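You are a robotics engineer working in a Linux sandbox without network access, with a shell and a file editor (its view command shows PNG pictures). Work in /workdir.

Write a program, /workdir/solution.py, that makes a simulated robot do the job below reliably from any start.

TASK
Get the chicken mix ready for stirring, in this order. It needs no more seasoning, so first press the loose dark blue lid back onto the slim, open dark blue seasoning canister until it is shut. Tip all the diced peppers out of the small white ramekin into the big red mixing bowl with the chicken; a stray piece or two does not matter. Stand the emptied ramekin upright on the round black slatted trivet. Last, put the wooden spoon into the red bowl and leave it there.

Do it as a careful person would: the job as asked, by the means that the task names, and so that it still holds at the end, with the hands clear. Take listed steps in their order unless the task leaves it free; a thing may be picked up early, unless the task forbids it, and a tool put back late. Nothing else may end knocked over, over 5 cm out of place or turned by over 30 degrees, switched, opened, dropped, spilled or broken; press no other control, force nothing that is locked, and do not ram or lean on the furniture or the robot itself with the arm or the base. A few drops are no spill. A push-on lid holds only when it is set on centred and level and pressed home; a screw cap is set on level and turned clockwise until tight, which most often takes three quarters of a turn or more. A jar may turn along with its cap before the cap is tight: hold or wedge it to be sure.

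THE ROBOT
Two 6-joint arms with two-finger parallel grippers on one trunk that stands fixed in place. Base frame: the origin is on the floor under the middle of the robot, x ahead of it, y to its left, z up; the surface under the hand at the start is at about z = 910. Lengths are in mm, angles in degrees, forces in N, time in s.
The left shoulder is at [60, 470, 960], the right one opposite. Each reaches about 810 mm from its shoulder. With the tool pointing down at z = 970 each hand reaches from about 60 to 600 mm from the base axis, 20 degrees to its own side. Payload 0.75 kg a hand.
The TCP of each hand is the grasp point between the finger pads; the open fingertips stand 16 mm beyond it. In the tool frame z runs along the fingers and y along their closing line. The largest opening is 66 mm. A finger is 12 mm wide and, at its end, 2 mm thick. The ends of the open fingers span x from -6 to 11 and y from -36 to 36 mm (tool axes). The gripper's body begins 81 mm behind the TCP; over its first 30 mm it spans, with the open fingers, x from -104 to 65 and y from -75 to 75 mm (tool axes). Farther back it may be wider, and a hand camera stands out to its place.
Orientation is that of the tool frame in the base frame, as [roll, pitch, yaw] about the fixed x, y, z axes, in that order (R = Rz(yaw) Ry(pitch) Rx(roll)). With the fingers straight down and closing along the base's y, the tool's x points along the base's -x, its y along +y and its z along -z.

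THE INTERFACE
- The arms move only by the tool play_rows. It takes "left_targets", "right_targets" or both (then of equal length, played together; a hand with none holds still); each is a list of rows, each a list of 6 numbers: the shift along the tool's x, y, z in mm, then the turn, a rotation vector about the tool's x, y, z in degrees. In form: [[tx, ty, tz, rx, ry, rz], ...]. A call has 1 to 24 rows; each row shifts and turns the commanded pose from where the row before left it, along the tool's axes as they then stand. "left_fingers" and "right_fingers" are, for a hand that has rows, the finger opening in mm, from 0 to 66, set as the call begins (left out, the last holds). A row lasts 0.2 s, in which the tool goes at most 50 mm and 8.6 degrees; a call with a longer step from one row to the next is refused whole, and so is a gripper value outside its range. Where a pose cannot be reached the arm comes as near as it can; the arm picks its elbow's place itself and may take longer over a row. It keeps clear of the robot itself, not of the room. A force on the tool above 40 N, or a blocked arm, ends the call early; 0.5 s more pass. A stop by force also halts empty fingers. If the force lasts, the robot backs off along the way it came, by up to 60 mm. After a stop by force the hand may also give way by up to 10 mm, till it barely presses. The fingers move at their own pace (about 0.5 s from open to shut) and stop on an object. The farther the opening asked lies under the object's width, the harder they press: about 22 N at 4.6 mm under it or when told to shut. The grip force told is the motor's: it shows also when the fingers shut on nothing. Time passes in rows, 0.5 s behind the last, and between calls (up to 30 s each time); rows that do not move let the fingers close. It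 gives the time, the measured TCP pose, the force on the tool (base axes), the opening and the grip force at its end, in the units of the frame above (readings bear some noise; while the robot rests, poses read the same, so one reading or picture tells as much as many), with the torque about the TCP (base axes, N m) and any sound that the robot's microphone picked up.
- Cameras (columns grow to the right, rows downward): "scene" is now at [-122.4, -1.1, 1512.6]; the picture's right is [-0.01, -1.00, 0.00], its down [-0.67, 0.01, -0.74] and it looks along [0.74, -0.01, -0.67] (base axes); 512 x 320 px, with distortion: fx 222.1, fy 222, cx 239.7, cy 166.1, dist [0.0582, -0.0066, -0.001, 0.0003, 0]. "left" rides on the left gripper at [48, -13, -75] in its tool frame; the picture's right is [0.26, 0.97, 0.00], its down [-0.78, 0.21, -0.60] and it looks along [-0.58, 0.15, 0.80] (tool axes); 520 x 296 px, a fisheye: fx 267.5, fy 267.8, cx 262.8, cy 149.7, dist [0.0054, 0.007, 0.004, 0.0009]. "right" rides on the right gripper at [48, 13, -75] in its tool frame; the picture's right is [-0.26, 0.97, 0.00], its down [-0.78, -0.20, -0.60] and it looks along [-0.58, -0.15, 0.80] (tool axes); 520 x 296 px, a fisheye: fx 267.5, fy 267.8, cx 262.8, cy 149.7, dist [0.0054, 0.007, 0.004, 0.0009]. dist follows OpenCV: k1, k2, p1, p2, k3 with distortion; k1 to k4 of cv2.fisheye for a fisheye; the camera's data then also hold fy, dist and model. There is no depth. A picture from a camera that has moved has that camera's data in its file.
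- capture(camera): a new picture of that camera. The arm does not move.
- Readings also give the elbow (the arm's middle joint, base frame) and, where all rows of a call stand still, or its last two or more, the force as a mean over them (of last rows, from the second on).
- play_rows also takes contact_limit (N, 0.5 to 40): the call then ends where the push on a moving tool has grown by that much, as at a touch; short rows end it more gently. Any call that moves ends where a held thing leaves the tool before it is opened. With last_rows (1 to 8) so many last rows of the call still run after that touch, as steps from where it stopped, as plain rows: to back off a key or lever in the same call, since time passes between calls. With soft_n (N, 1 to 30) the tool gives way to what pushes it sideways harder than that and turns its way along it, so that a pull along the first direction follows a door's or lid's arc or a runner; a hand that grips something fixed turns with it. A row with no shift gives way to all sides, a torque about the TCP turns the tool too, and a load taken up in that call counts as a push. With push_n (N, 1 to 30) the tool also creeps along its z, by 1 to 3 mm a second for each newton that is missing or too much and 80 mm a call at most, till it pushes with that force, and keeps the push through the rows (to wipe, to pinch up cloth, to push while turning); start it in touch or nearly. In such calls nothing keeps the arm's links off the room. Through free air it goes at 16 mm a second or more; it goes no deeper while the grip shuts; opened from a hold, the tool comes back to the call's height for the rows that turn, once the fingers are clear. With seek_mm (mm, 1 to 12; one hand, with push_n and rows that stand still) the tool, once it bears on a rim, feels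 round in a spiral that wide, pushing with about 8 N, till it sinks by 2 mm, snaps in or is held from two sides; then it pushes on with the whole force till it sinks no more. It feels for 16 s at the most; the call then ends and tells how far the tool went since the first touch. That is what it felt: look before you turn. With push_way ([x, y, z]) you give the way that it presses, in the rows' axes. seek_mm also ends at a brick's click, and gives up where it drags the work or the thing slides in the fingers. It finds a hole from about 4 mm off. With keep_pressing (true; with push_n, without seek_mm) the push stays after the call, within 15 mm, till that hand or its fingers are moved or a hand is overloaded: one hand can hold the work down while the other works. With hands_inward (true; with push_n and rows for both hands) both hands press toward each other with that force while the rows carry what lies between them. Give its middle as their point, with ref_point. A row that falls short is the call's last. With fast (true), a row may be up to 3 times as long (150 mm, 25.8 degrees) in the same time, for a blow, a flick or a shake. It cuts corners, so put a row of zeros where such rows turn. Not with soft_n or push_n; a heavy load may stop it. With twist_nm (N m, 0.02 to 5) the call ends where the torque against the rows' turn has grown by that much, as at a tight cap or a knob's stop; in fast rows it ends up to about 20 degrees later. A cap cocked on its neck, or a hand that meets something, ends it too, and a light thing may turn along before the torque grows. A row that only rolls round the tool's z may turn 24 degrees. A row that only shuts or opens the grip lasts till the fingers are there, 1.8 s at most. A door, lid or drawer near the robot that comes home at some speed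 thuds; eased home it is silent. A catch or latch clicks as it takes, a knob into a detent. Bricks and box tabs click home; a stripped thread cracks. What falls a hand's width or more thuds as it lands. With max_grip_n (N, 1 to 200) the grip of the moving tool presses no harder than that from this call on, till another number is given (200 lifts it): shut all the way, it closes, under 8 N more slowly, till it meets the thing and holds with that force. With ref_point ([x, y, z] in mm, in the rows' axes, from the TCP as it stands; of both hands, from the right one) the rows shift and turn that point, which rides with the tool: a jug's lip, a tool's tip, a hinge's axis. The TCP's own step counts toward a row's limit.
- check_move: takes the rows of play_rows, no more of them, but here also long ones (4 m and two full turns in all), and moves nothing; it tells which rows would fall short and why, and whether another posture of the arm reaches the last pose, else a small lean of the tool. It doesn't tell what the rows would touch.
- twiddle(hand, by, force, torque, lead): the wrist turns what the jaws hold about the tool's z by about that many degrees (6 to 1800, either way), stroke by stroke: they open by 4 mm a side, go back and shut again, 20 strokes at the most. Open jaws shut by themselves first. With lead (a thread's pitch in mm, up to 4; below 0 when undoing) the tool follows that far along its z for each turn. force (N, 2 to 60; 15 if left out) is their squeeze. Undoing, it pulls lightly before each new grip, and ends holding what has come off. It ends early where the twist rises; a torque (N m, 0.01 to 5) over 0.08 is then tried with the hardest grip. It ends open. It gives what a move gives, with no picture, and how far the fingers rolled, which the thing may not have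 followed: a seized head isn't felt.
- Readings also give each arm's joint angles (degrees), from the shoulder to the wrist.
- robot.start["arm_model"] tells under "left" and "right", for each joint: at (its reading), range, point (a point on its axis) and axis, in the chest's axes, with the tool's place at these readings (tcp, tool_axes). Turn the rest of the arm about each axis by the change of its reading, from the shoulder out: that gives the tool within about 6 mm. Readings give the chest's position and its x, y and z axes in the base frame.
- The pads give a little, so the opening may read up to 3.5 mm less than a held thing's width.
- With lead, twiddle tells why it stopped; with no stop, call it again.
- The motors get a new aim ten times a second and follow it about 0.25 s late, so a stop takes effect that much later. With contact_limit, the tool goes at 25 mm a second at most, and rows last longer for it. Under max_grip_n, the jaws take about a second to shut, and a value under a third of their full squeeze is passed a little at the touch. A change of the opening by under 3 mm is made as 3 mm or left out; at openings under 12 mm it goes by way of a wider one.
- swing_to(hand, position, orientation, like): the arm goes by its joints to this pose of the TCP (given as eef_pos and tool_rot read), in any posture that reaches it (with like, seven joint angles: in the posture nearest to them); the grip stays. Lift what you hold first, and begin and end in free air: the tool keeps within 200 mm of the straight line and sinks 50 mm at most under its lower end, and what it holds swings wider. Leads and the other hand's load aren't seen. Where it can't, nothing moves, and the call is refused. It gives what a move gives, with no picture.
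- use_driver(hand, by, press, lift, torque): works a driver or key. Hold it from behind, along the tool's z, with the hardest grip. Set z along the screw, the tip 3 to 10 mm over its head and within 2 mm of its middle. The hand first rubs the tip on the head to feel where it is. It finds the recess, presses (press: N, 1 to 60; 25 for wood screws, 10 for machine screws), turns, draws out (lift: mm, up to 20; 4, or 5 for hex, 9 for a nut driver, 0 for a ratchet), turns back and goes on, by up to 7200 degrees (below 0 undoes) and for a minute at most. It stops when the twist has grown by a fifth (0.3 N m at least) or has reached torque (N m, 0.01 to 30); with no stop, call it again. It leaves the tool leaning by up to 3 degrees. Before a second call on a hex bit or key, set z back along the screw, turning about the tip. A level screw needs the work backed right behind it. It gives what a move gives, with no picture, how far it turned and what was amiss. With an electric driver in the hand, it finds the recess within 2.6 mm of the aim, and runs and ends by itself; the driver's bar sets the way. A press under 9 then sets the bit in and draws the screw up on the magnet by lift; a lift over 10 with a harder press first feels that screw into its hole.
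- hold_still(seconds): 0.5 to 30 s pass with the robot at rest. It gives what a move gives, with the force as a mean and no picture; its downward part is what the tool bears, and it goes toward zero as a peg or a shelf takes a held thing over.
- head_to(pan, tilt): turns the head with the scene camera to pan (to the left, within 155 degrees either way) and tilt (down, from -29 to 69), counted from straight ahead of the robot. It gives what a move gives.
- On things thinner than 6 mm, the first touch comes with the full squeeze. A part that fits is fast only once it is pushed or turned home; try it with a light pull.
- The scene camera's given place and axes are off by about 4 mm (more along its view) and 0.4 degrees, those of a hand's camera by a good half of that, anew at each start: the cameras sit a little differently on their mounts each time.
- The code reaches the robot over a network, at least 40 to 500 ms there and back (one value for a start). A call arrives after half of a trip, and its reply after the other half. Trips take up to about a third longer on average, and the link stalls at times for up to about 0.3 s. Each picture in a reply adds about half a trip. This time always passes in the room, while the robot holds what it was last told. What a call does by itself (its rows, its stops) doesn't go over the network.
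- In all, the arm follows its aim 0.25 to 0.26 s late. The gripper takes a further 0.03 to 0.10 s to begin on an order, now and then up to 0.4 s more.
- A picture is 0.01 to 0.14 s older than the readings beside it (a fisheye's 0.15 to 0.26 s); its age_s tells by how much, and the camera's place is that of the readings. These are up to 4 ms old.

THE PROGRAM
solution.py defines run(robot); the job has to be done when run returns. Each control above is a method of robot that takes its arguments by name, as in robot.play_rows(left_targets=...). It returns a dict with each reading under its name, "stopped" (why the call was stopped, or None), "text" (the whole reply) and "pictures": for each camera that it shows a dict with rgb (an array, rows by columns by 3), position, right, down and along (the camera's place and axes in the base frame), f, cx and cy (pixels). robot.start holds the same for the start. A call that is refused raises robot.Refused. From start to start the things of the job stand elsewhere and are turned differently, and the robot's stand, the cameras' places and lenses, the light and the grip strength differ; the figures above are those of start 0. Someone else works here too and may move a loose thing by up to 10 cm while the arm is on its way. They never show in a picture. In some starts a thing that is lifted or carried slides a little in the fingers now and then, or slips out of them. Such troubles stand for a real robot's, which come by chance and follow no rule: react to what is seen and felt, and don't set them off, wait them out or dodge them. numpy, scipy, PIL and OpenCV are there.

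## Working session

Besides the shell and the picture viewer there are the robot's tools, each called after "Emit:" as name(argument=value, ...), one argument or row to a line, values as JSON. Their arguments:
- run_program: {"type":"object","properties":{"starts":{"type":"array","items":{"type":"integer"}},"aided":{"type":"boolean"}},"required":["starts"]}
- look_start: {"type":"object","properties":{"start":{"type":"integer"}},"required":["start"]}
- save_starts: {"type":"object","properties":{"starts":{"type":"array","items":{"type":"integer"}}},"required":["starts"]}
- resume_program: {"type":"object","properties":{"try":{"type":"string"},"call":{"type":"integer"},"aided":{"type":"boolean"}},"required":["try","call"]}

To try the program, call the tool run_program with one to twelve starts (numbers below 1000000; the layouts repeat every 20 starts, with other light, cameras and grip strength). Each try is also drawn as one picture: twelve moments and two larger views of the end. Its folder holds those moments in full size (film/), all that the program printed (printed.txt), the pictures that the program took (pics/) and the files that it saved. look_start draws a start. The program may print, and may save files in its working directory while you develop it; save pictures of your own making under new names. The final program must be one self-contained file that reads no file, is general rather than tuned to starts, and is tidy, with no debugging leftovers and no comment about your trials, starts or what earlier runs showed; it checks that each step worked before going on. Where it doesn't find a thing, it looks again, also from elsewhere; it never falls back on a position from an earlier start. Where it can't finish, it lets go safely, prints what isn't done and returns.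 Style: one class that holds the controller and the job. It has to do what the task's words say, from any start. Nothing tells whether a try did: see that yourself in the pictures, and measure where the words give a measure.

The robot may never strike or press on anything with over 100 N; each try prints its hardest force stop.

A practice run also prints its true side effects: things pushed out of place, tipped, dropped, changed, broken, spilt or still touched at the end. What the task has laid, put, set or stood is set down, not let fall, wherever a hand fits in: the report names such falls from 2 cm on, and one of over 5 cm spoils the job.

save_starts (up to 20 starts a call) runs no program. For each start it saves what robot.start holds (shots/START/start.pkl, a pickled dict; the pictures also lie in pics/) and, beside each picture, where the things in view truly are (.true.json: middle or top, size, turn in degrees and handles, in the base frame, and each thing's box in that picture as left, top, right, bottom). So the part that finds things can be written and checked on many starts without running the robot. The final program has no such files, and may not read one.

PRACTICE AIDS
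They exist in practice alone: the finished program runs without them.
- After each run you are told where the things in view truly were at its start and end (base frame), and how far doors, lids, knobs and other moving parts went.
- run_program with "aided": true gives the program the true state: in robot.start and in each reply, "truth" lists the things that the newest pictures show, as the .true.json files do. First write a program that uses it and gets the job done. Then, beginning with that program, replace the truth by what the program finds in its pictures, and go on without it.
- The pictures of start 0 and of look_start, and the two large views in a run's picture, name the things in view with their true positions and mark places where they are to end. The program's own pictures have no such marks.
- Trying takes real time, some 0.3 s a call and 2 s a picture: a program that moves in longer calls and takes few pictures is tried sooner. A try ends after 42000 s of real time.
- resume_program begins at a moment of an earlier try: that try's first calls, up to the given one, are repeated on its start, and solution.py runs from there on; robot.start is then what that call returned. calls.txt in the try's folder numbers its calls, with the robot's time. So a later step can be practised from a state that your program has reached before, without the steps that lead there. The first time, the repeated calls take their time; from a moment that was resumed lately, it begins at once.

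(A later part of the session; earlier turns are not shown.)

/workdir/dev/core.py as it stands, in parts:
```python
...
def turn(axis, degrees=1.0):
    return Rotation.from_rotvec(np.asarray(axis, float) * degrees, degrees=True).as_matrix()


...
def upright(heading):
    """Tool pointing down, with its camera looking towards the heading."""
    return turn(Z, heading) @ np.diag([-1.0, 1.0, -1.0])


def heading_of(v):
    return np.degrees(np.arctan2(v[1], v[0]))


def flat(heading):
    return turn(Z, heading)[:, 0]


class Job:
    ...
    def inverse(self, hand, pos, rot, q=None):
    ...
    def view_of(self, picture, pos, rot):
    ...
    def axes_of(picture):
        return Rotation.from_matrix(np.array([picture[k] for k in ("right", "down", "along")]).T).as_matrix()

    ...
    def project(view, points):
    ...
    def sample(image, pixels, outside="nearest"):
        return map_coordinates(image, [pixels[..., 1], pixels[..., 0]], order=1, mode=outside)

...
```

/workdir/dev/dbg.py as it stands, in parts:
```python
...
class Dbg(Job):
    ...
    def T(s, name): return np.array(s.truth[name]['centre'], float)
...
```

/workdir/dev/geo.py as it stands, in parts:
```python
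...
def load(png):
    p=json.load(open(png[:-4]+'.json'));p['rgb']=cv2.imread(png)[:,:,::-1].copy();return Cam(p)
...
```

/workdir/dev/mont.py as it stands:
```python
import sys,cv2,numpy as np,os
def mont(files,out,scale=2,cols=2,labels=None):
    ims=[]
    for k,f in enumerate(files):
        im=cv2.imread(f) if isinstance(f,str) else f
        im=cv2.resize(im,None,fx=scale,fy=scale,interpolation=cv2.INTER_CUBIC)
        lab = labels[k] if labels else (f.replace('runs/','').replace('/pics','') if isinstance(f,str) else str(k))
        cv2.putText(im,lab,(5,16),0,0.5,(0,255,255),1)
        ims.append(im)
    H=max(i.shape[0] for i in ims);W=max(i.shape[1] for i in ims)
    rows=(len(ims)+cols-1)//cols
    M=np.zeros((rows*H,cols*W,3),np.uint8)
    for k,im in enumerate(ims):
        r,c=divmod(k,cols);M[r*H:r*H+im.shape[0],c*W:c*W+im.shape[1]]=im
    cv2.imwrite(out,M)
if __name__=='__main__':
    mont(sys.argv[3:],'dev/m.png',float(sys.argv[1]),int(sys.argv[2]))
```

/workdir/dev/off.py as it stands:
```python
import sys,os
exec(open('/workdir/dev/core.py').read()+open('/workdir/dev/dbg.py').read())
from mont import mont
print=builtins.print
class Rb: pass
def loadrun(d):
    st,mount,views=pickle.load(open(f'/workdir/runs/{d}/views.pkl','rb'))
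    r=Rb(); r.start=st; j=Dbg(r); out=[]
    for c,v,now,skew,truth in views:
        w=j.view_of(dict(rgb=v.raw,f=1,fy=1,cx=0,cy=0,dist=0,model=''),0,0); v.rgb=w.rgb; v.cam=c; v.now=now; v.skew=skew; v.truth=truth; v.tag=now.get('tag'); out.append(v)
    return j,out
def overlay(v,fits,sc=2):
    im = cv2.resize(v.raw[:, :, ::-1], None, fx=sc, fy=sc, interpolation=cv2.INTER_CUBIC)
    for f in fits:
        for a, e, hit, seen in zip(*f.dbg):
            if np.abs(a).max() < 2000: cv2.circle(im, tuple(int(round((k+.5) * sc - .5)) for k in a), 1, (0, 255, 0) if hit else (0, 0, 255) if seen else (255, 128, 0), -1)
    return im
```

```bash
cd /workdir; cat runs/011_start0/log.txt | cut -c1-260; ls runs/011_start0/pics | tr '\n' ' '; python3 dev/mont.py 1 3 $(ls runs/011_start0/pics/*right.png | sed -n '5,9p;11p;13,15p;16p;19,20p')
```

```text
lid [-1.7 -0.2 -0.5] skew [ 1.4  0.  -1.2] match 0.99 seen 0.69
  shut     [-14.2  -0.3  -0.1] tilt [-0.2 -0.4] m 0.84 w 65.1 g 11.4 true [ -68. -101.  -51.] 0 [ 400. -280.  965.] at [ -69.6 -100.8 -109.7]
  up       [-15.3  -0.   -0. ] tilt [-0.7 -0.4] m 0.90 w 65.1 g 11.5 true [ -69. -103.   90.] 1 [ 400. -280.  965.] at [ -70.9 -101.1   31.1]
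  b40      [-15.3  -0.    0. ] tilt [-0.6 -0.4] m 0.89 w 65.1 g 10.9 true [-38.  -1.  95.] 0 [ 400. -280.  965.] at [-41.2   0.4  34.8]
  o30      [-14.6  -0.    0.1] tilt [-0.  -0.3] m 0.86 w 65.1 g 11.2 true [ 2. -1. 89.] 0 [ 400. -280.  965.] at [ 0.6 -0.5 29.9]
off [ 1.4 -0.5  0.6]
  o15      [-14.5  -0.2  -0. ] tilt [-0.1 -0.4] m 0.89 w 65.1 g 10.9 true [ 1. -2. 72.] 0 [ 400. -280.  965.] at [ 0.7 -1.2 13.3]
  o8       [-15.   -0.5   0. ] tilt [-0.3 -0.8] m 0.83 w 65.1 g 11.2 true [ 0. -2. 65.] 0 [ 400. -280.  965.] at [-0.9 -1.4  6.6]
set        t=43 pos [ 407.8 -279.3 1039. ] lead [-0.5  0.2  3. ] F [-0.2 -0.1  0.2] w 65.1 g 11.4
  o3       [-15.2  -0.6   0. ] tilt [-0.5 -0.9] m 0.80 w 65.1 g 11.4 true [ 1. -1. 59.] 0 [ 400. -280.  965.] at [ 0.  -0.4  1. ]
set        t=47 pos [ 407.  -279.2 1036.8] lead [2.6 0.5 5. ] F [-5.6 -1.9 -2.8] w 65.0 g 10.6
  o0       [-14.9  -0.5  -0.1] tilt [ 0.9 -0.8] m 0.84 w 65.0 g 10.6 true [ 0.  0. 58.] 2 [ 400. -280.  965.] at [-0.4 -0.2 -1.3]
set        t=50 pos [ 406.7 -280.  1035.1] lead [-0.5  2.   1.6] F [-4.5 -6.3 -2.2] w 65.0 g 11.1
  o-2      [-15.1  -0.4   0. ] tilt [ 2.1 -0.7] m 0.80 w 65.0 g 11.1 true [ 0.  0. 56.] 3 [ 399. -281.  965.] at [-0.9 -1.  -2.9]
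set        t=52 pos [ 407.2 -279.3 1034.2] lead [ 0.  -0.2 -4.6] F [-5.1 -1.9  6. ] w 65.0 g 11.0
  o-4      [-15.1  -0.5  -0.1] tilt [ 0.2 -0.6] m 0.84 w 65.0 g 11.0 true [ 0.  1. 55.] 0 [ 400. -281.  965.] at [-0.4 -0.3 -4. ]
  open     [-16.8  -0.5  -0.4] tilt [ 0.1 -1. ] m 0.86 w 65.9 g 0.1 true [-1.  0. 55.] 0 [ 400. -281.  965.] at [-1.4 -0.8 -4. ]
{'name': 'canister lid', 'centre': [400.0, -281.0, 1020.0], 'size': [70.0, 70.0, 7.0], 'yaw': -90.0, 'tilt': 0, 'foot_top_z': [1016.0, 1023.0]}
above      t=63 pos [ 390.5 -280.6 1043.5] lead [ 0.2 -1.7 12.3] F [ 2.2  2.8 -7.7] w 0.0 g 17.9
push 8     t=66 pos [ 394.6 -280.1 1040.9] lead [0. 0. 0.] F [ 5.7  6.5 16.4] w 0.0 g 17.2
{'name': 'canister lid', 'centre': [403.0, -280.0, 1020.0], 'size': [70.0, 70.0, 7.0], 'yaw': -89.0, 'tilt': 1, 'foot_top_z': [1016.0, 1025.0]} [ 401. -281.  966.]
   TEXT ['heard: snap']
push 16    t=69 pos [ 396.3 -279.9 1039. ] lead [0. 0. 0.] F [ 2.6  4.4 24.2] w 0.0 g 17.2
{'name': 'canister lid', 'centre': [401.0, -280.0, 1019.0], 'size': [70.0, 70.0, 7.0], 'yaw': -89.0, 'tilt': 1, 'foot_top_z': [1015.0, 1023.0]} [ 401. -281.  965.]
push 25    t=72 pos [ 400.  -276.6 1038.2] lead [0. 0. 0.] F [ 5.1  6.8 35.4] w 0.0 g 17.4
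{'name': 'canister lid', 'centre': [400.0, -281.0, 1018.0], 'size': [70.0, 70.0, 7.0], 'yaw': -89.0, 'tilt': 0, 'foot_top_z': [1015.0, 1022.0]} [ 400. -281.  965.]
   STOP play_rows stopped in row 5 (right hand): the force on the tool passed its limit at 40 N (the readings are from after the stop); the commanded pose is now the measured one
push 30    t=74 pos [ 401.8 -276.1 1038.6] lead [0. 0. 0.] F [-1.3 -2.2 -1.8] w 0.0 g 0.0
{'name': 'canister lid', 'centre': [400.0, -281.0, 1018.0], 'size': [70.0, 70.0, 7.0], 'yaw': -89.0, 'tilt': 0, 'foot_top_z': [1015.0, 1022.0]} [ 400. -281.  965.]
{'name': 'canister lid', 'centre': [400.0, -281.0, 1018.0], 'size': [70.0, 70.0, 7.0], 'yaw': -89.0, 'tilt': 0, 'foot_top_z': [1015.0, 1022.0]} {'name': 'seasoning canister', 'centre': [400.0, -281.0, 965.0], 'size': [65.0, 65.0, 110.0], 'yaw': -88.0, 'tilt': 
000_left.json 000_left.png 000_right.json 000_right.png 000_scene.json 000_scene.png 003_right.json 003_right.png 008_right.json 008_right.png 020_right.json 020_right.png 023_right.json 023_right.png 026_right.json 026_right.png 030_right.json 030_right.png 036_right.json 036_right.png 041_right.json 041_right.png 046_right.json 046_right.png 051_right.json 051_right.png 055_right.json 055_right.png 058_right.json 058_right.png 060_right.json 060_right.png 062_right.json 062_right.png 070_right.json 070_right.png 073_right.json 073_right.png 075_right.json 075_right.png 078_right.json 078_right.png 081_right.json 081_right.png 
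```

View /workdir/dev/m.png

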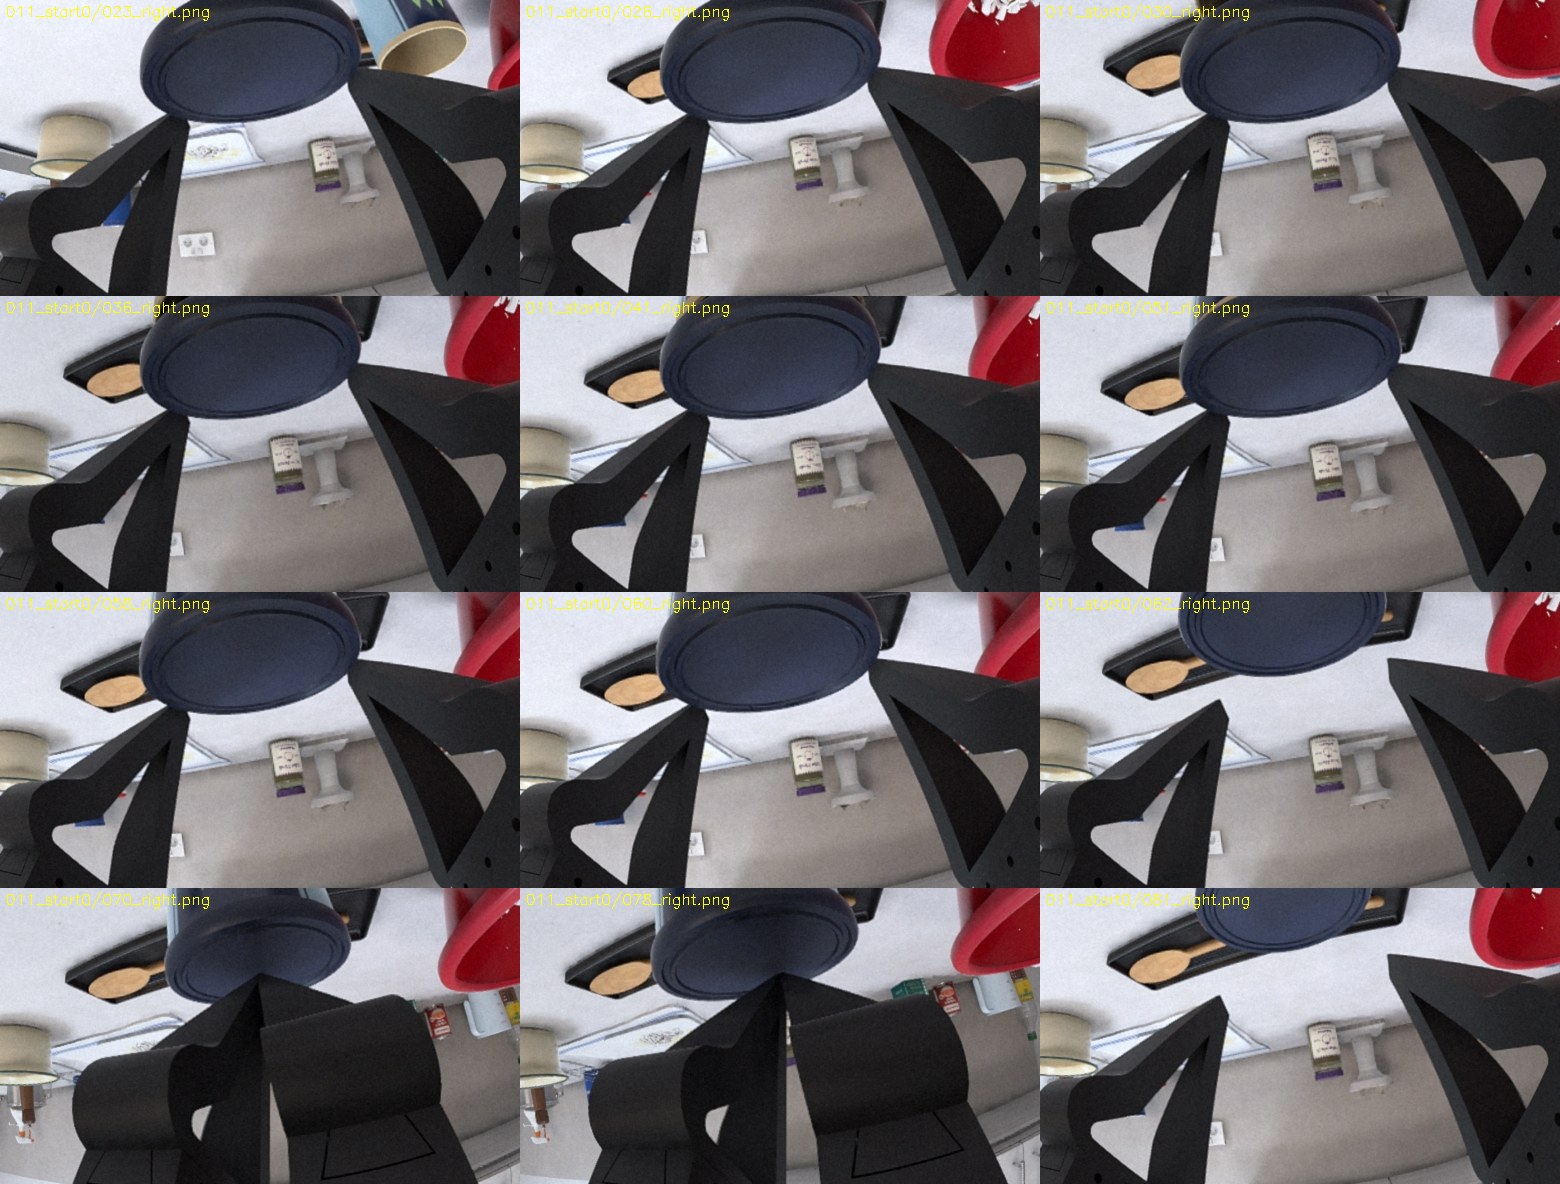

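```bash
cd /workdir/dev; cat > k1.py <<'EOF'
from off import *
exec(open('common.py').read())
j,vs=loadrun('011_start0')
for v in vs[::2]: print(np.array(v.now['right_eef_pos']), np.array(v.now['right_joint angles']))
import json
L={}
for s in range(20):
    t={x['name']:np.array(x['centre']) for x in json.load(open(f'../shots/{s}/pics/000_scene.true.json'))['things']}
    L[s]=tuple(t['mixing bowl'][:2]-[400,-50])
print(L)
print(j.arm['right'].points, j.arm['right'].axes, j.arm['right'].tcp)
EOF
python3 k1.py; cd ..; python3 - <<'EOF'
import cv2
ims=[cv2.imread(f'runs/011_start0/film/{f}') for f in sorted(__import__('os').listdir('runs/011_start0/film'))]
print([i.shape for i in ims], sorted(__import__('os').listdir('runs/011_start0/film')))
EOF
```

```text
[ 283.5 -380.   978.4] [ 43.6 -41.5   0.  149.5 -37.3  47.4  63.2]
[ 338.5 -380.4  929. ] [ 28.9 -24.8   0.  150.7 -45.1  23.4  65.3]
[ 368.1 -279.5 1073.4] [ 45.4 -19.    0.  115.9 -31.3  55.6  56.5]
[ 407.7 -280.4 1051.4] [ 39.9 -12.6   0.  114.4 -31.   49.   53.9]
[ 407.8 -279.3 1039. ] [ 39.8 -12.    0.  116.2 -31.4  46.7  55.1]
[ 406.7 -280.  1035.1] [ 40.  -12.    0.  117.  -32.5  46.2  56.4]
[ 407.8 -279.7 1034.5] [ 40.1 -11.8   0.  117.1 -33.   45.9  56.8]
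[ 394.6 -280.1 1040.9] [ 41.8 -14.9   0.  119.6 -34.9  45.7  59.7]
[ 400.  -276.6 1038.2] [ 42.  -15.2   0.  122.3 -40.4  40.3  65.6]
[ 401.3 -280.5 1065.6] [ 40.3 -14.5   0.  113.6 -29.6  50.6  52.9]
{0: (np.float64(0.0), np.float64(0.0)), 1: (np.float64(0.0), np.float64(0.0)), 2: (np.float64(0.0), np.float64(100.0)), 3: (np.float64(0.0), np.float64(0.0)), 4: (np.float64(0.0), np.float64(0.0)), 5: (np.float64(0.0), np.float64(50.0)), 6: (np.float64(0.0), np.float64(0.0)), 7: (np.float64(0.0), np.float64(0.0)), 8: (np.float64(0.0), np.float64(0.0)), 9: (np.float64(0.0), np.float64(50.0)), 10: (np.float64(0.0), np.float64(0.0)), 11: (np.float64(0.0), np.float64(0.0)), 12: (np.float64(0.0), np.float64(0.0)), 13: (np.float64(0.0), np.float64(0.0)), 14: (np.float64(0.0), np.float64(-50.0)), 15: (np.float64(100.0), np.float64(100.0)), 16: (np.float64(50.0), np.float64(0.0)), 17: (np.float64(50.0), np.float64(-50.0)), 18: (np.float64(0.0), np.float64(0.0)), 19: (np.float64(0.0), np.float64(100.0))}
[[  59.8 -470.1  911.8]
 [  59.8 -470.1  959.9]
 [  17.  -470.1 1262.7]
 [ 206.7 -470.  1326.2]
 [ 301.5 -469.9 1357.9]
 [ 300.7 -469.8 1253.1]] [[ 0.   0.   1. ]
 [-0.   1.   0. ]
 [-0.   1.   0. ]
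 [ 0.9  0.   0.3]
 [-0.   1.   0. ]
 [-0.   0.  -1. ]] [ 300.  -469.7 1158.1]
[(400, 640, 3), (400, 640, 3), (400, 640, 3), (400, 640, 3), (400, 640, 3), (400, 640, 3), (400, 640, 3), (400, 640, 3), (400, 640, 3), (400, 640, 3), (400, 640, 3), (400, 640, 3)] ['00_0s.png', '01_6s.png', '02_17s.png', '03_23s.png', '04_29s.png', '05_35s.png', '06_47s.png', '07_52s.png', '08_57s.png', '09_63s.png', '10_74s.png', '11_79s.png']
```

View /workdir/runs/011_start0/film.png

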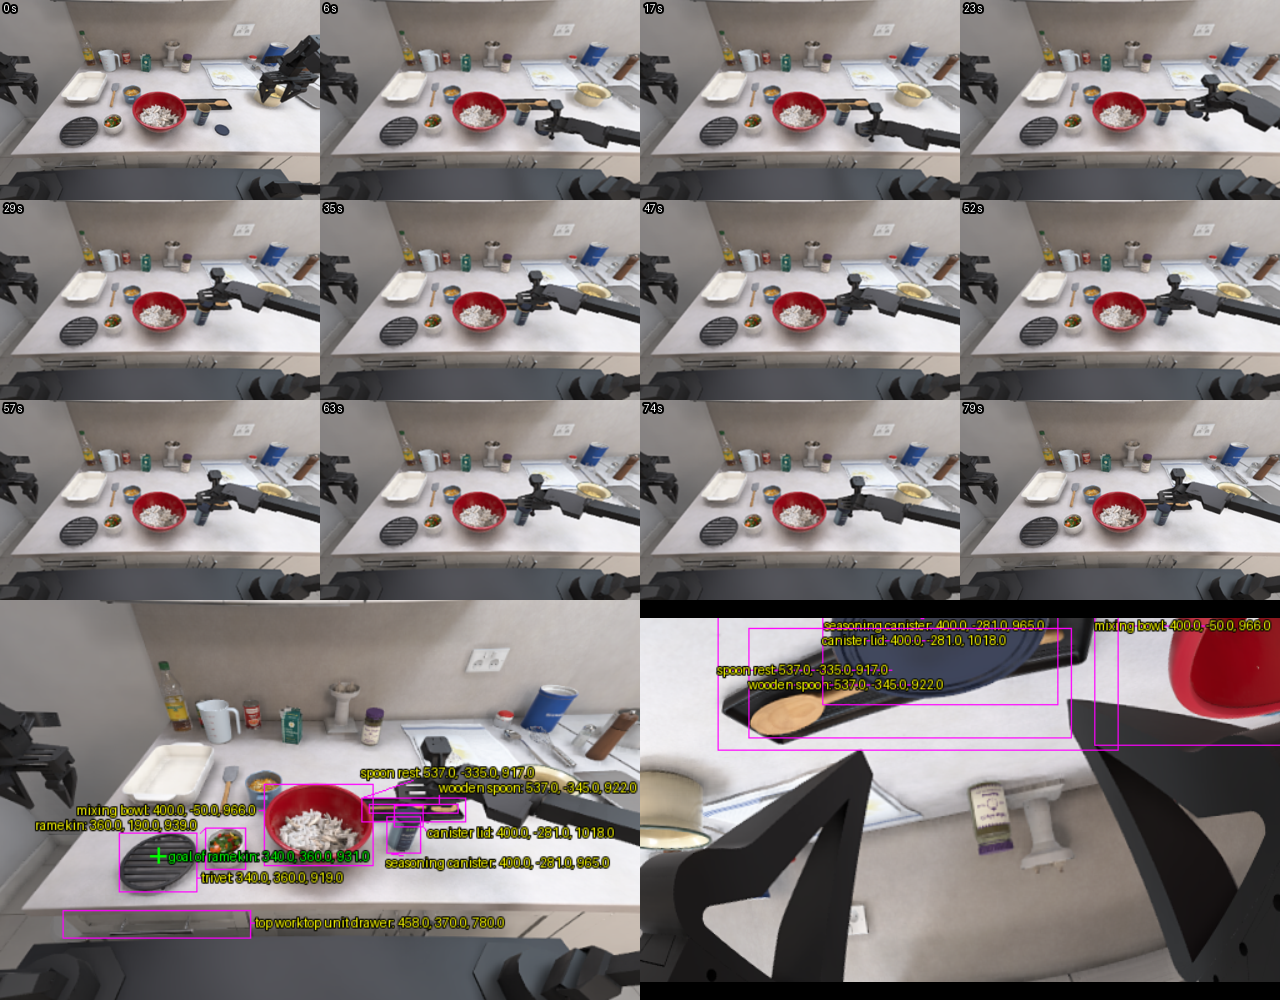

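```bash
cd /workdir/dev; cat > v1.py <<'EOF'
from off import *
j,vs=loadrun('005_start1')
for k,v in enumerate(vs): print(k,v.cam,v.tag,v.pos, end=' | ')
print([ (k,x) for k,x in vs[-1].truth.items() if k in('wooden spoon','spoon rest')])
sel=[v for v in vs if v.tag and v.tag[:3] in('spo','ram','tri','bow')]
mont([v.raw[:,:,::-1].copy() for v in sel[:12]],'m.png',1,3,[v.tag for v in sel[:12]])
EOF
python3 v1.py
```

```text
0 right lid [ 269.2 -370.4 1109.5] | 1 right lid [ 222.7 -370.2 1070.1] | 2 right lid [ 268.9 -371.7 1050.1] | 3 right lid [ 294.3 -370.4 1037. ] | 4 right lid [ 243.  -375.5 1015.6] | 5 right lid [ 271.7 -370.4 1011.2] | 6 right can [ 324.4 -269.6 1211.8] | 7 right can [ 283.1 -269.8 1170.2] | 8 right can [ 345.  -270.6 1151. ] | 9 right can [ 323.8 -269.4 1124.2] | 10 right can [ 288.5 -270.1 1120.3] | 11 right spoon [ 408.4 -332.8 1216.2] | 12 right spoon [ 437.8 -362.9 1135.6] | 13 left ram [ 284.3  178.6 1179.7] | 14 left ram [ 234.5  178.3 1129.9] | 15 left ram [ 306.5  178.4 1108.8] | 16 left ram [ 276.   178.7 1079.9] | 17 left ram [ 225.6  177.  1070.4] | 18 left ram [ 184.6  178.6 1049.5] | 19 left triv [ 285.1  348.9 1200.7] | 20 left triv [ 264.5  347.2 1129.2] | 21 left bowl [ 260.   218.8 1219.2] | 22 scene None [-130.    -4.  1500.2] | [('wooden spoon', {'name': 'wooden spoon', 'centre': [537.0, -345.0, 922.0], 'size': [299.0, 48.0, 16.0], 'yaw': -89.0, 'tilt': 0, 'foot_top_z': [914.0, 930.0], 'handles': [[536.0, -286.0, 920.0]]}), ('spoon rest', {'name': 'spoon rest', 'centre': [537.0, -335.0, 917.0], 'size': [330.0, 95.0, 14.0], 'yaw': -89.0, 'tilt': 0, 'foot_top_z': [910.0, 924.0]})]
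```

View /workdir/dev/m.png

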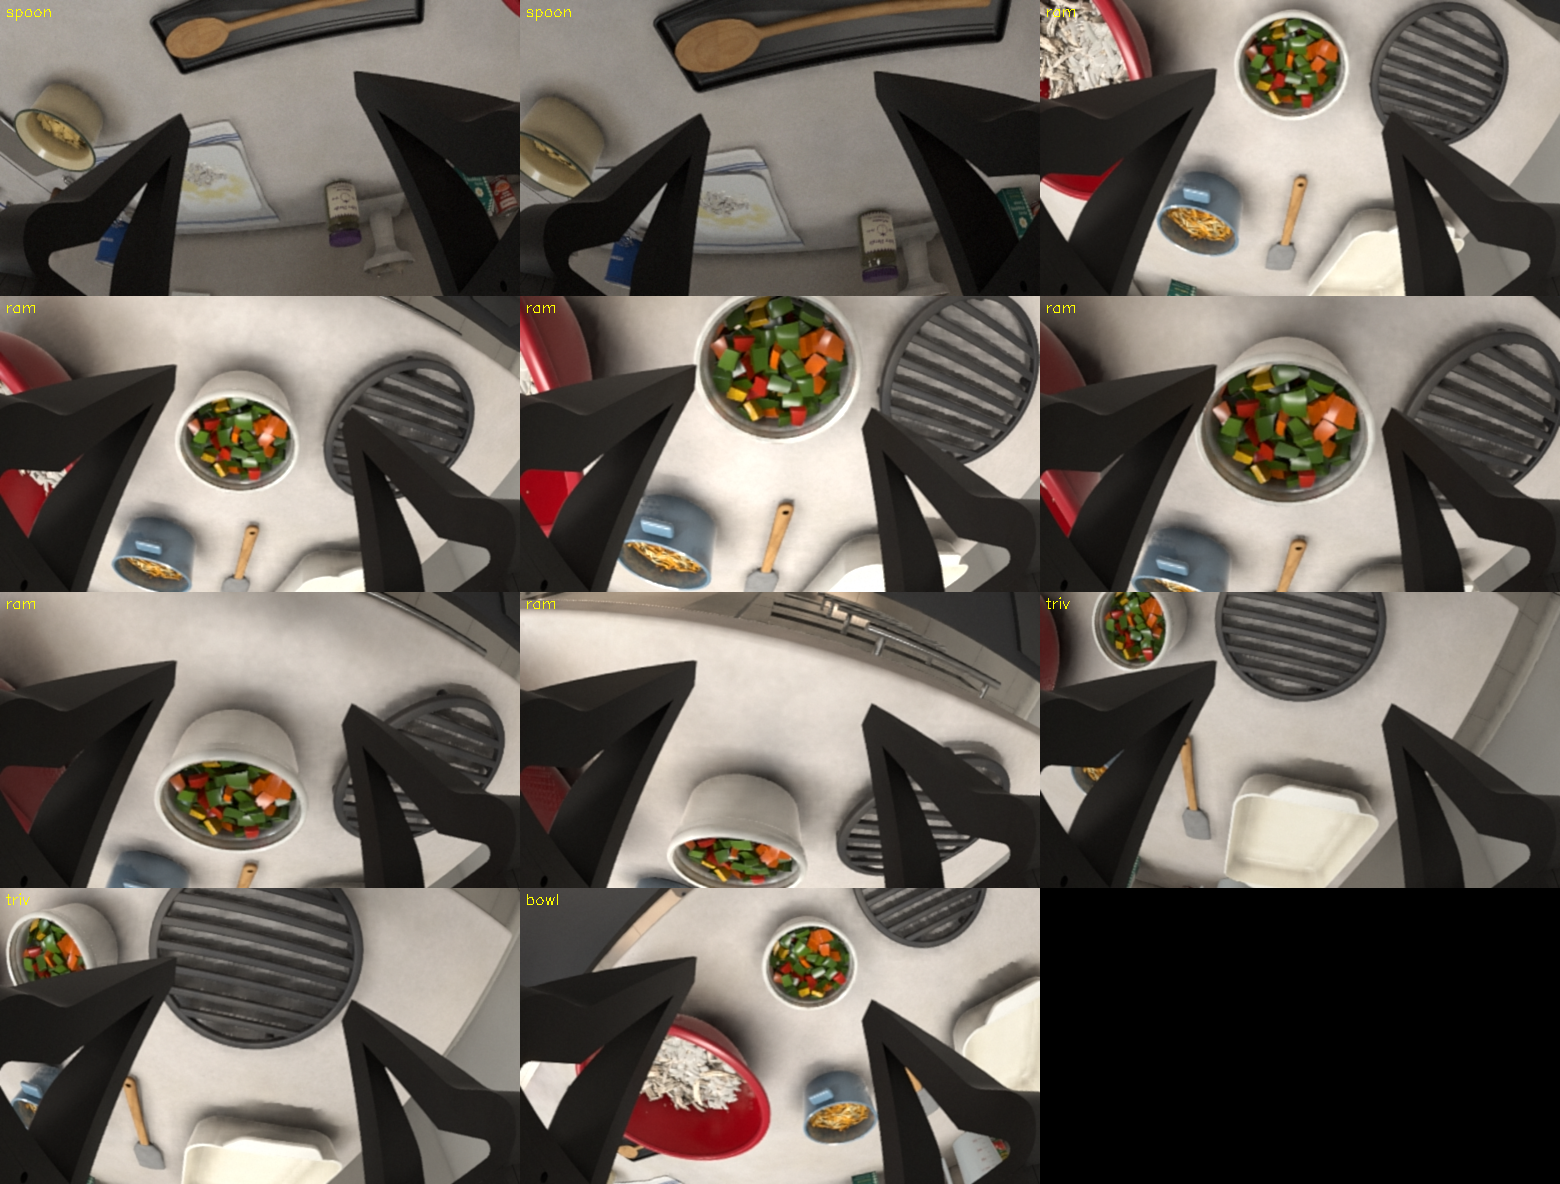

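Emit:
save_starts(
  starts=[20,21,22,23,24,25,26,27,28,29,30,31,32,33,34,35,36,37,38,39],
)

```text
shots/20: start.pkl, pics/000_scene.true.json, pics/000_right.true.json, pics/000_left.true.json
shots/21: start.pkl, pics/000_scene.true.json, pics/000_right.true.json, pics/000_left.true.json
shots/22: start.pkl, pics/000_scene.true.json, pics/000_right.true.json, pics/000_left.true.json
shots/23: start.pkl, pics/000_scene.true.json, pics/000_right.true.json, pics/000_left.true.json
shots/24: start.pkl, pics/000_scene.true.json, pics/000_right.true.json, pics/000_left.true.json
shots/25: start.pkl, pics/000_scene.true.json, pics/000_right.true.json, pics/000_left.true.json
shots/26: start.pkl, pics/000_scene.true.json, pics/000_right.true.json, pics/000_left.true.json
shots/27: start.pkl, pics/000_scene.true.json, pics/000_right.true.json, pics/000_left.true.json
shots/28: start.pkl, pics/000_scene.true.json, pics/000_right.true.json, pics/000_left.true.json
shots/29: start.pkl, pics/000_scene.true.json, pics/000_right.true.json, pics/000_left.true.json
shots/30: start.pkl, pics/000_scene.true.json, pics/000_right.true.json, pics/000_left.true.json
shots/31: start.pkl, pics/000_scene.true.json, pics/000_right.true.json, pics/000_left.true.json
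shots/32: start.pkl, pics/000_scene.true.json, pics/000_right.true.json, pics/000_left.true.json
shots/33: start.pkl, pics/000_scene.true.json, pics/000_right.true.json, pics/000_left.true.json
shots/34: start.pkl, pics/000_scene.true.json, pics/000_right.true.json, pics/000_left.true.json
shots/35: start.pkl, pics/000_scene.true.json, pics/000_right.true.json, pics/000_left.true.json
shots/36: start.pkl, pics/000_scene.true.json, pics/000_right.true.json, pics/000_left.true.json
shots/37: start.pkl, pics/000_scene.true.json, pics/000_right.true.json, pics/000_left.true.json
shots/38: start.pkl, pics/000_scene.true.json, pics/000_right.true.json, pics/000_left.true.json
shots/39: start.pkl, pics/000_scene.true.json, pics/000_right.true.json, pics/000_left.true.json
```

Emit:
save_starts(
  starts=[40,41,42,43,44,45,46,47,48,49,50,51,52,53,54,55,56,57,58,59],
)

```text
shots/40: start.pkl, pics/000_scene.true.json, pics/000_right.true.json, pics/000_left.true.json
shots/41: start.pkl, pics/000_scene.true.json, pics/000_right.true.json, pics/000_left.true.json
shots/42: start.pkl, pics/000_scene.true.json, pics/000_right.true.json, pics/000_left.true.json
shots/43: start.pkl, pics/000_scene.true.json, pics/000_right.true.json, pics/000_left.true.json
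shots/44: start.pkl, pics/000_scene.true.json, pics/000_right.true.json, pics/000_left.true.json
shots/45: start.pkl, pics/000_scene.true.json, pics/000_right.true.json, pics/000_left.true.json
shots/46: start.pkl, pics/000_scene.true.json, pics/000_right.true.json, pics/000_left.true.json
shots/47: start.pkl, pics/000_scene.true.json, pics/000_right.true.json, pics/000_left.true.json
shots/48: start.pkl, pics/000_scene.true.json, pics/000_right.true.json, pics/000_left.true.json
shots/49: start.pkl, pics/000_scene.true.json, pics/000_right.true.json, pics/000_left.true.json
shots/50: start.pkl, pics/000_scene.true.json, pics/000_right.true.json, pics/000_left.true.json
shots/51: start.pkl, pics/000_scene.true.json, pics/000_right.true.json, pics/000_left.true.json
shots/52: start.pkl, pics/000_scene.true.json, pics/000_right.true.json, pics/000_left.true.json
shots/53: start.pkl, pics/000_scene.true.json, pics/000_right.true.json, pics/000_left.true.json
shots/54: start.pkl, pics/000_scene.true.json, pics/000_right.true.json, pics/000_left.true.json
shots/55: start.pkl, pics/000_scene.true.json, pics/000_right.true.json, pics/000_left.true.json
shots/56: start.pkl, pics/000_scene.true.json, pics/000_right.true.json, pics/000_left.true.json
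shots/57: start.pkl, pics/000_scene.true.json, pics/000_right.true.json, pics/000_left.true.json
shots/58: start.pkl, pics/000_scene.true.json, pics/000_right.true.json, pics/000_left.true.json
shots/59: start.pkl, pics/000_scene.true.json, pics/000_right.true.json, pics/000_left.true.json
```

```bash
cd /workdir/dev; cat > v2.py <<'EOF'
from off import *
out=[]
for d in ('005_start1','005_start9'):
    j,vs=loadrun(d)
    v=[v for v in vs if v.tag=='spoon'][1]; c=np.array(v.truth['wooden spoon']['centre'])
    gy,gx=np.meshgrid(np.arange(-180,180,.25),np.arange(-50,50,.25))
    P=np.stack([c[0]+gx,c[1]+gy,0*gx+923],-1); px=j.project(v,P).astype(np.float32)
    im=cv2.remap(v.raw[:,:,::-1].copy(),px[...,0],px[...,1],cv2.INTER_CUBIC)
    for k in range(0,im.shape[1],80): im[::4,k]=(0,255,0)
    for k in range(0,im.shape[0],40): im[k,::4]=(0,255,0)
    out.append(im)
cv2.imwrite('m.png',np.vstack(out))
EOF
python3 v2.py
```

```text
(no output)
```

View /workdir/dev/m.png

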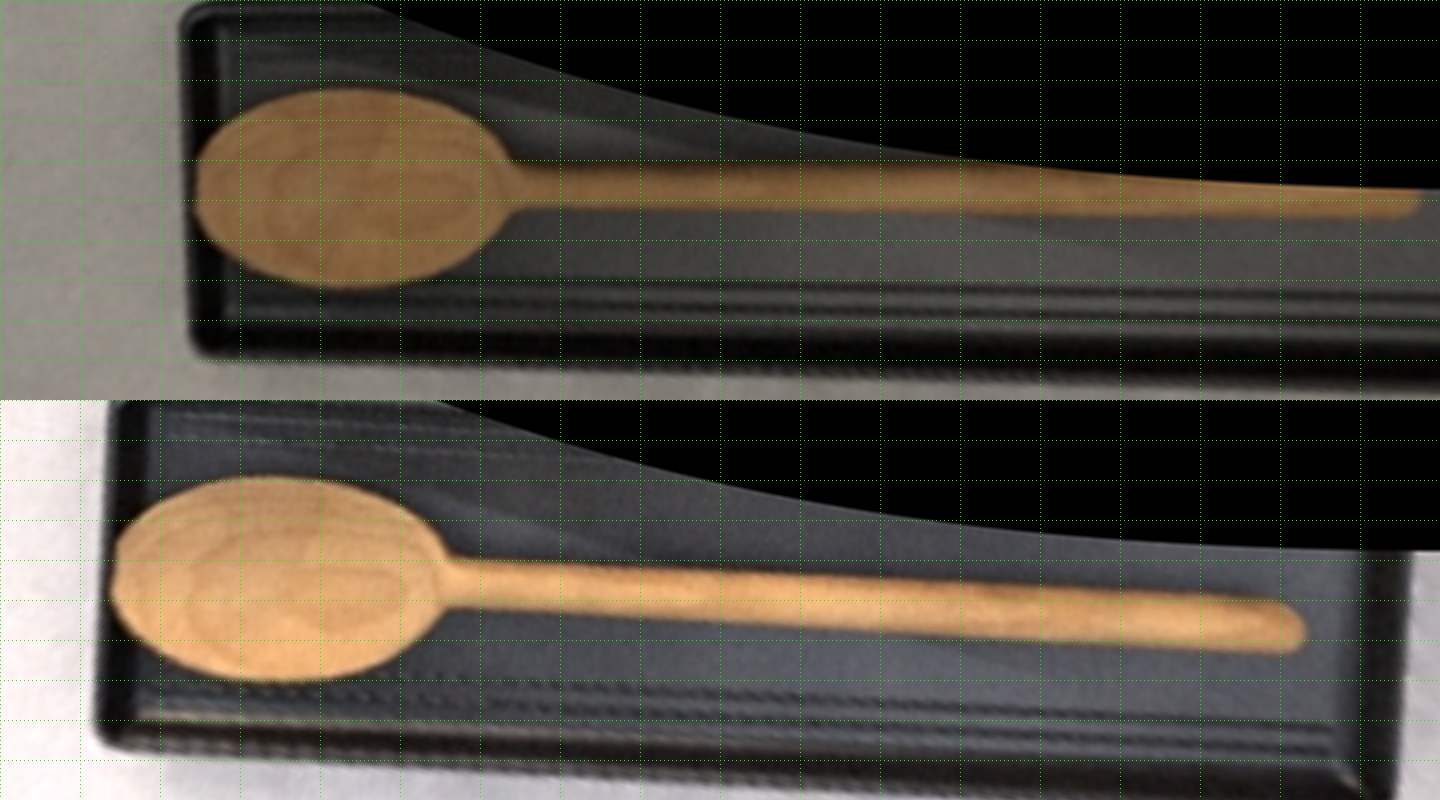

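```bash
cd /workdir/dev; cat > v3.py <<'EOF'
from off import *
import json
np.set_printoptions(precision=2)
j,_=loadrun('011_start0')
S={}
crops=[]
for s in range(60):
    st=pickle.load(open(f'../shots/{s}/start.pkl','rb')); p=st['pictures']['scene']
    v=j.view_of(p,np.array(p['position']),j.axes_of(p))
    t={x['name']:np.array(x['centre']) for x in json.load(open(f'../shots/{s}/pics/000_scene.true.json'))['things']}
    def ring(c,h,r0,r1):
        a=np.linspace(0,6.28,40)[:,None]; r=np.linspace(r0,r1,4)[None]
        P=np.stack([c[0]+r*np.cos(a),c[1]+r*np.sin(a),0*r*a+910+h],-1); px=j.project(v,P)
        return np.median(np.stack([j.sample(v.rgb[...,k],px).ravel() for k in range(3)],1),0)
    for n,a in dict(lid=(t['canister lid'],7,0,25),lidring=(t['canister lid'],0,45,55),can=(t['seasoning canister'],110,0,25),canbody=(t['seasoning canister'],40,0,20),ram=(t['ramekin'],48,0,30),ramrim=(t['ramekin'],58,46,50),triv=(t['trivet'],18,0,80),trivring=(t['trivet'],0,100,115),bowl=(t['mixing bowl'],112,126,134),head=(t['wooden spoon']-[0,110,0],12,0,15),tray=(t['wooden spoon']+[28,-40,0],5,0,5),chick=(t['mixing bowl'],50,0,40),cheese=(t['mixing bowl']+[200,160,0],45,0,30),chips=(t['mixing bowl']+[180,-700,0],60,0,50)).items():
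        S.setdefault(n,[]).append(ring(*a))
    if s%5==0 or s in(17,34,57):
        a=j.project(v,t['mixing bowl']+[0,-20,0]).round().astype(int); crops.append(cv2.copyMakeBorder(v.raw[:,:,::-1],200,200,200,200,0)[200+a[1]-60:200+a[1]+50,200+a[0]-170:200+a[0]+150].copy())
for n,x in S.items():
    x=np.array(x); m=x.mean(1); c=x/m[:,None]
    print('%-9s'%n,'light',np.percentile(m,[0,50,100]),'r-g',np.percentile(c[:,0]-c[:,1],[0,50,100]),'g-b',np.percentile(c[:,1]-c[:,2],[0,50,100]))
mont(crops,'m.png',1.6,3)
EOF
python3 v3.py
```

```text
lid       light [0.34 0.41 0.51] r-g [-0.16 -0.12 -0.1 ] g-b [-0.29 -0.26 -0.23]
lidring   light [0.96 1.12 1.34] r-g [-0.04 -0.02  0.01] g-b [-0.04 -0.01  0.01]
can       light [0.32 0.43 0.57] r-g [0.15 0.19 0.24] g-b [0.27 0.3  0.35]
canbody   light [0.28 0.45 0.63] r-g [-0.17 -0.07 -0.01] g-b [-0.19 -0.11 -0.06]
ram       light [0.24 0.33 0.47] r-g [-0.13  0.1   0.37] g-b [0.47 0.72 0.95]
ramrim    light [0.72 0.94 1.32] r-g [-0.03 -0.    0.03] g-b [-0.05  0.    0.03]
triv      light [0.26 0.34 0.49] r-g [-0.07 -0.01  0.02] g-b [-0.11 -0.04  0.  ]
trivring  light [0.74 0.88 1.12] r-g [-0.03 -0.    0.02] g-b [-0.06 -0.01  0.01]
bowl      light [0.36 0.5  0.79] r-g [0.49 1.1  1.4 ] g-b [-0.16 -0.1  -0.01]
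head      light [0.65 0.8  0.99] r-g [0.19 0.24 0.29] g-b [0.22 0.29 0.33]
tray      light [0.18 0.28 0.81] r-g [-0.07  0.16  0.29] g-b [-0.07  0.18  0.35]
chick     light [0.79 1.   1.23] r-g [-0.03  0.01  0.06] g-b [-0.02  0.03  0.08]
cheese    light [0.52 0.64 0.85] r-g [0.04 0.26 0.42] g-b [-0.17  0.41  0.55]
chips     light [0.09 0.5  0.99] r-g [-0.06  0.08  0.16] g-b [-0.13  0.26  0.42]
```

View /workdir/dev/m.png

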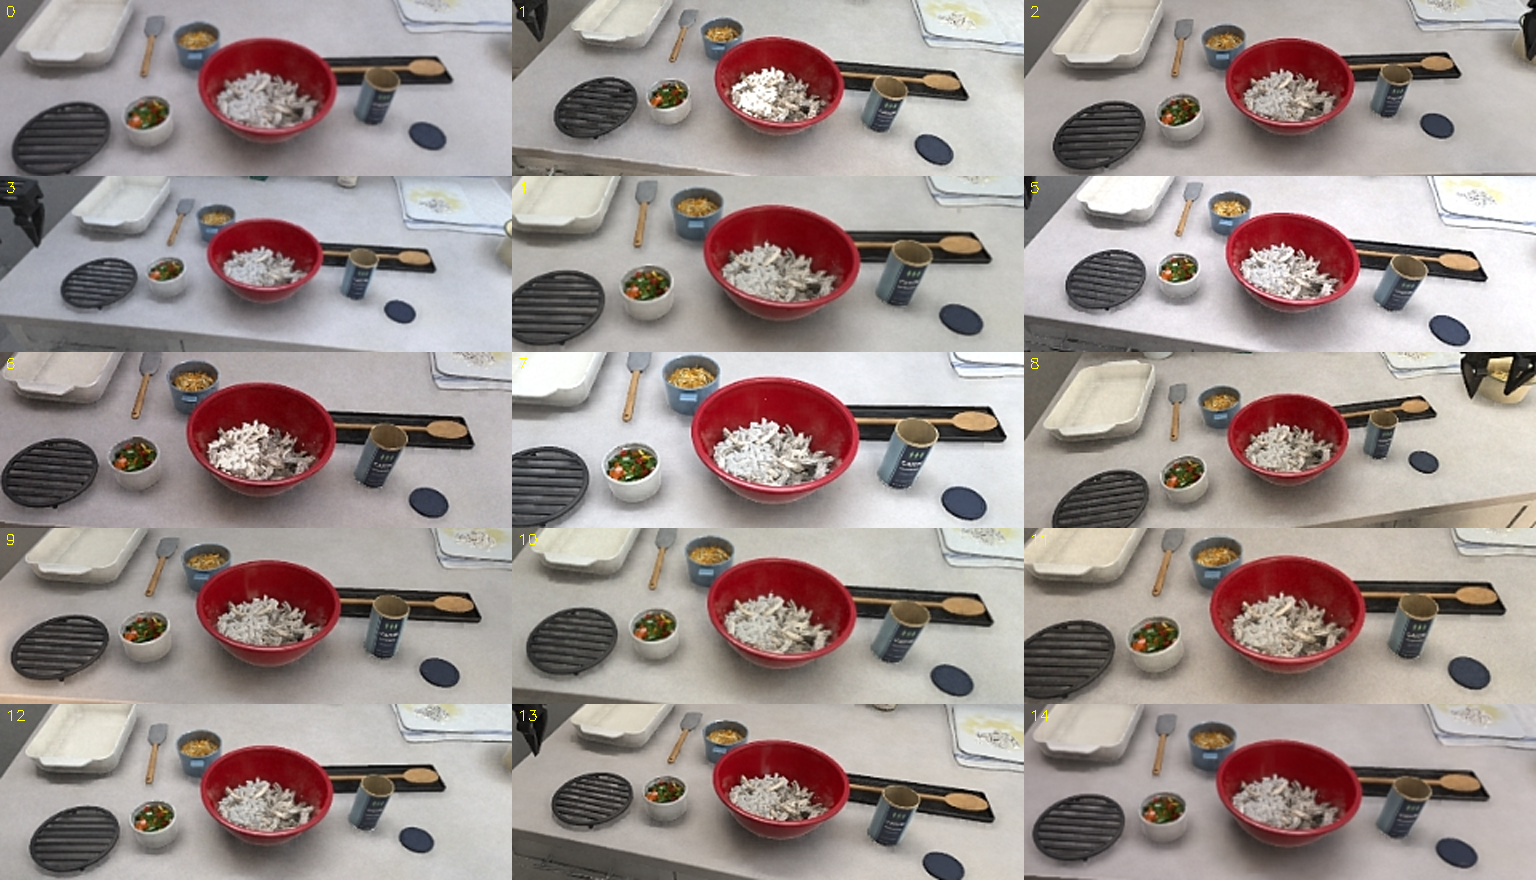

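```bash
cd /workdir/dev; cat > k2.py <<'EOF'
from off import *
np.set_printoptions(precision=0)
j,_=loadrun('011_start0')
def posture(hand,pos,rot):
    arm=j.arm[hand]; wrist=pos-200*rot[:,2]-arm.points[1]
    q=j.inverse(hand,pos,rot,np.array([heading_of(wrist),0,110,0,45,0.]))
    if q[4]<0: q=q*[1,1,1,1,-1,1]+[0,0,0,180,0,180]
    q=(q+180)%360-180
    return q,np.linalg.norm(wrist)
def hand(az,lean,roll): return turn(Z,az)@turn(Y,-lean)@upright(0)@turn(Z,roll)
for d in ((0,0),(0,100),(50,-50),(100,100)):
    D=np.array([*d,0.]); print('layout',d)
    for az in (-95,-10):
      for s in (1,-1):
        side=flat(az+90)*s   # from pinch to ramekin centre
        out=[]
        R=hand(az,47,180)
        out.append(posture('left',np.array([360,190,960.])+D-47*side,R))
        for roll,lean in ((0,47),(45,58),(90,70),(135,85),(180,97)):
            R=hand(az,lean,180)@turn(Z,roll*-s)
            c=R@hand(az,47,180).T@(47*side)
            out.append(posture('left',np.array([400,-50,1110.])+D-c*[1,1,0],R))
            if roll==90: cz=c[2]
        out.append(posture('left',np.array([340,360,978.])+D-47*side,hand(az,47,180)))
        print(az,s,'cz %.0f'%cz,' '.join('%s%d'%(q[3:],w) for q,w in out), out[-1][0][:3])
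EOF
python3 k2.py
```

```text
layout (0, 0)
-95 1 cz -44 [58. 53. 75.]326 [ 35.  65. 130.]559 [ 48.  56. 164.]549 [  67.   52. -167.]543 [  91.   55. -144.]536 [ 107.   60. -112.]534 [46. 79. 58.]293 [ -9. -13. 133.]
-95 -1 cz -44 [55. 60. 77.]408 [ 34.  89. 139.]620 [46. 67. 80.]594 [67. 52. 13.]543 [ 98.  51. -63.]486 [ 117.   58. -126.]462 [47. 78. 62.]374 [ -5.   3. 115.]
-10 1 cz -44 [-59.  43. -86.]361 [ -38.   87. -127.]640 [-48.  82. -83.]613 [-67.  63. -12.]563 [-92.  61.  58.]506 [-109.   66.  118.]481 [ -53.   32. -106.]239 [ 46. -27. 145.]
-10 -1 cz -44 [-62.  33. -91.]298 [ -39.   73. -122.]569 [ -51.   65. -159.]562 [-67.  63. 168.]563 [-87.  64. 138.]562 [-101.   67.  103.]563 [ -11.   19. -166.]214 [ 15. -35. 150.]
layout (0, 100)
-95 1 cz -44 [53. 66. 64.]300 [ 41.  64. 117.]498 [ 55.  58. 150.]488 [ 73.  58. 180.]485 [  93.   64. -152.]481 [ 107.   71. -117.]480 [37. 91. 45.]322 [-30.  -7. 127.]
-95 -1 cz -44 [52. 69. 67.]386 [ 41.  75. 118.]565 [54. 65. 63.]537 [73. 58. -0.]485 [ 97.  61. -68.]426 [ 113.   69. -127.]399 [41. 89. 53.]395 [-21.   7. 110.]
-10 1 cz -44 [-63.  35. -89.]284 [ -40.   72. -119.]558 [-53.  62. -64.]530 [-73.  55.  -0.]478 [-99.  57.  69.]419 [-116.   66.  129.]392 [  -7.   21. -171.]202 [ 14. -40. 152.]
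-10 -1 cz -44 [ -55.   21. -110.]239 [ -39.   61. -120.]495 [ -54.   55. -153.]484 [-73.  55. 180.]478 [-94.  61. 153.]472 [-109.   68.  119.]469 [ 49.  32. 112.]220 [-23. -33. 149.]
layout (50, -50)
-95 1 cz -44 [57. 53. 81.]388 [ 31.  79. 139.]620 [  39.   74. -177.]612 [  54.   63. -144.]608 [  76.   56. -118.]603 [ 94.  55. -87.]603 [50. 72. 65.]334 [  2.  -4. 124.]
-95 -1 cz -44 [52. 61. 85.]471 [ 33.  78. 130.]683 [41. 71. 87.]658 [54. 64. 36.]608 [ 89.  50. -50.]553 [ 111.   54. -115.]530 [49. 75. 70.]419 [  3.  12. 104.]
-10 1 cz -44 [-55.  43. -94.]425 [ -34.   90. -136.]698 [-44.  74. -83.]672 [-55.  72. -38.]623 [-86.  58.  46.]567 [-106.   60.  109.]544 [ -56.   31. -102.]297 [ 45. -12. 132.]
-10 -1 cz -44 [-59.  33. -96.]362 [ -35.   90. -138.]628 [ -44.   75. -175.]622 [-55.  72. 142.]623 [-74.  64. 111.]622 [-95.  60.  88.]623 [ -37.   18. -135.]263 [ 24. -20. 140.]
layout (100, 100)
-95 1 cz -44 [51. 70. 67.]391 [ 41.  76. 117.]565 [ 54.  70. 154.]559 [  68.   68. -171.]562 [  86.   70. -137.]565 [ 100.   72. -101.]566 [41. 90. 53.]404 [-22.   9. 108.]
-95 -1 cz -44 [49. 76. 74.]481 [ 40.  87. 121.]639 [51. 84. 78.]613 [68. 68.  9.]562 [ 91.  67. -58.]506 [ 106.   72. -117.]481 [43. 92. 62.]484 [-17.  24.  85.]
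-10 1 cz -44 [ -57.   25. -105.]347 [ -33.   76. -135.]599 [-46.  59. -78.]573 [-68.  46. -11.]522 [-102.   46.   67.]465 [-123.   54.  131.]441 [  8.  13. 171.]277 [  8. -17. 137.]
-10 -1 cz -44 [ -43.   13. -129.]316 [ -32.   60. -134.]544 [ -46.   50. -167.]532 [-68.  46. 169.]522 [-95.  50. 149.]511 [-112.   57.  118.]508 [ 50.  23. 115.]295 [-14. -12. 133.]
```

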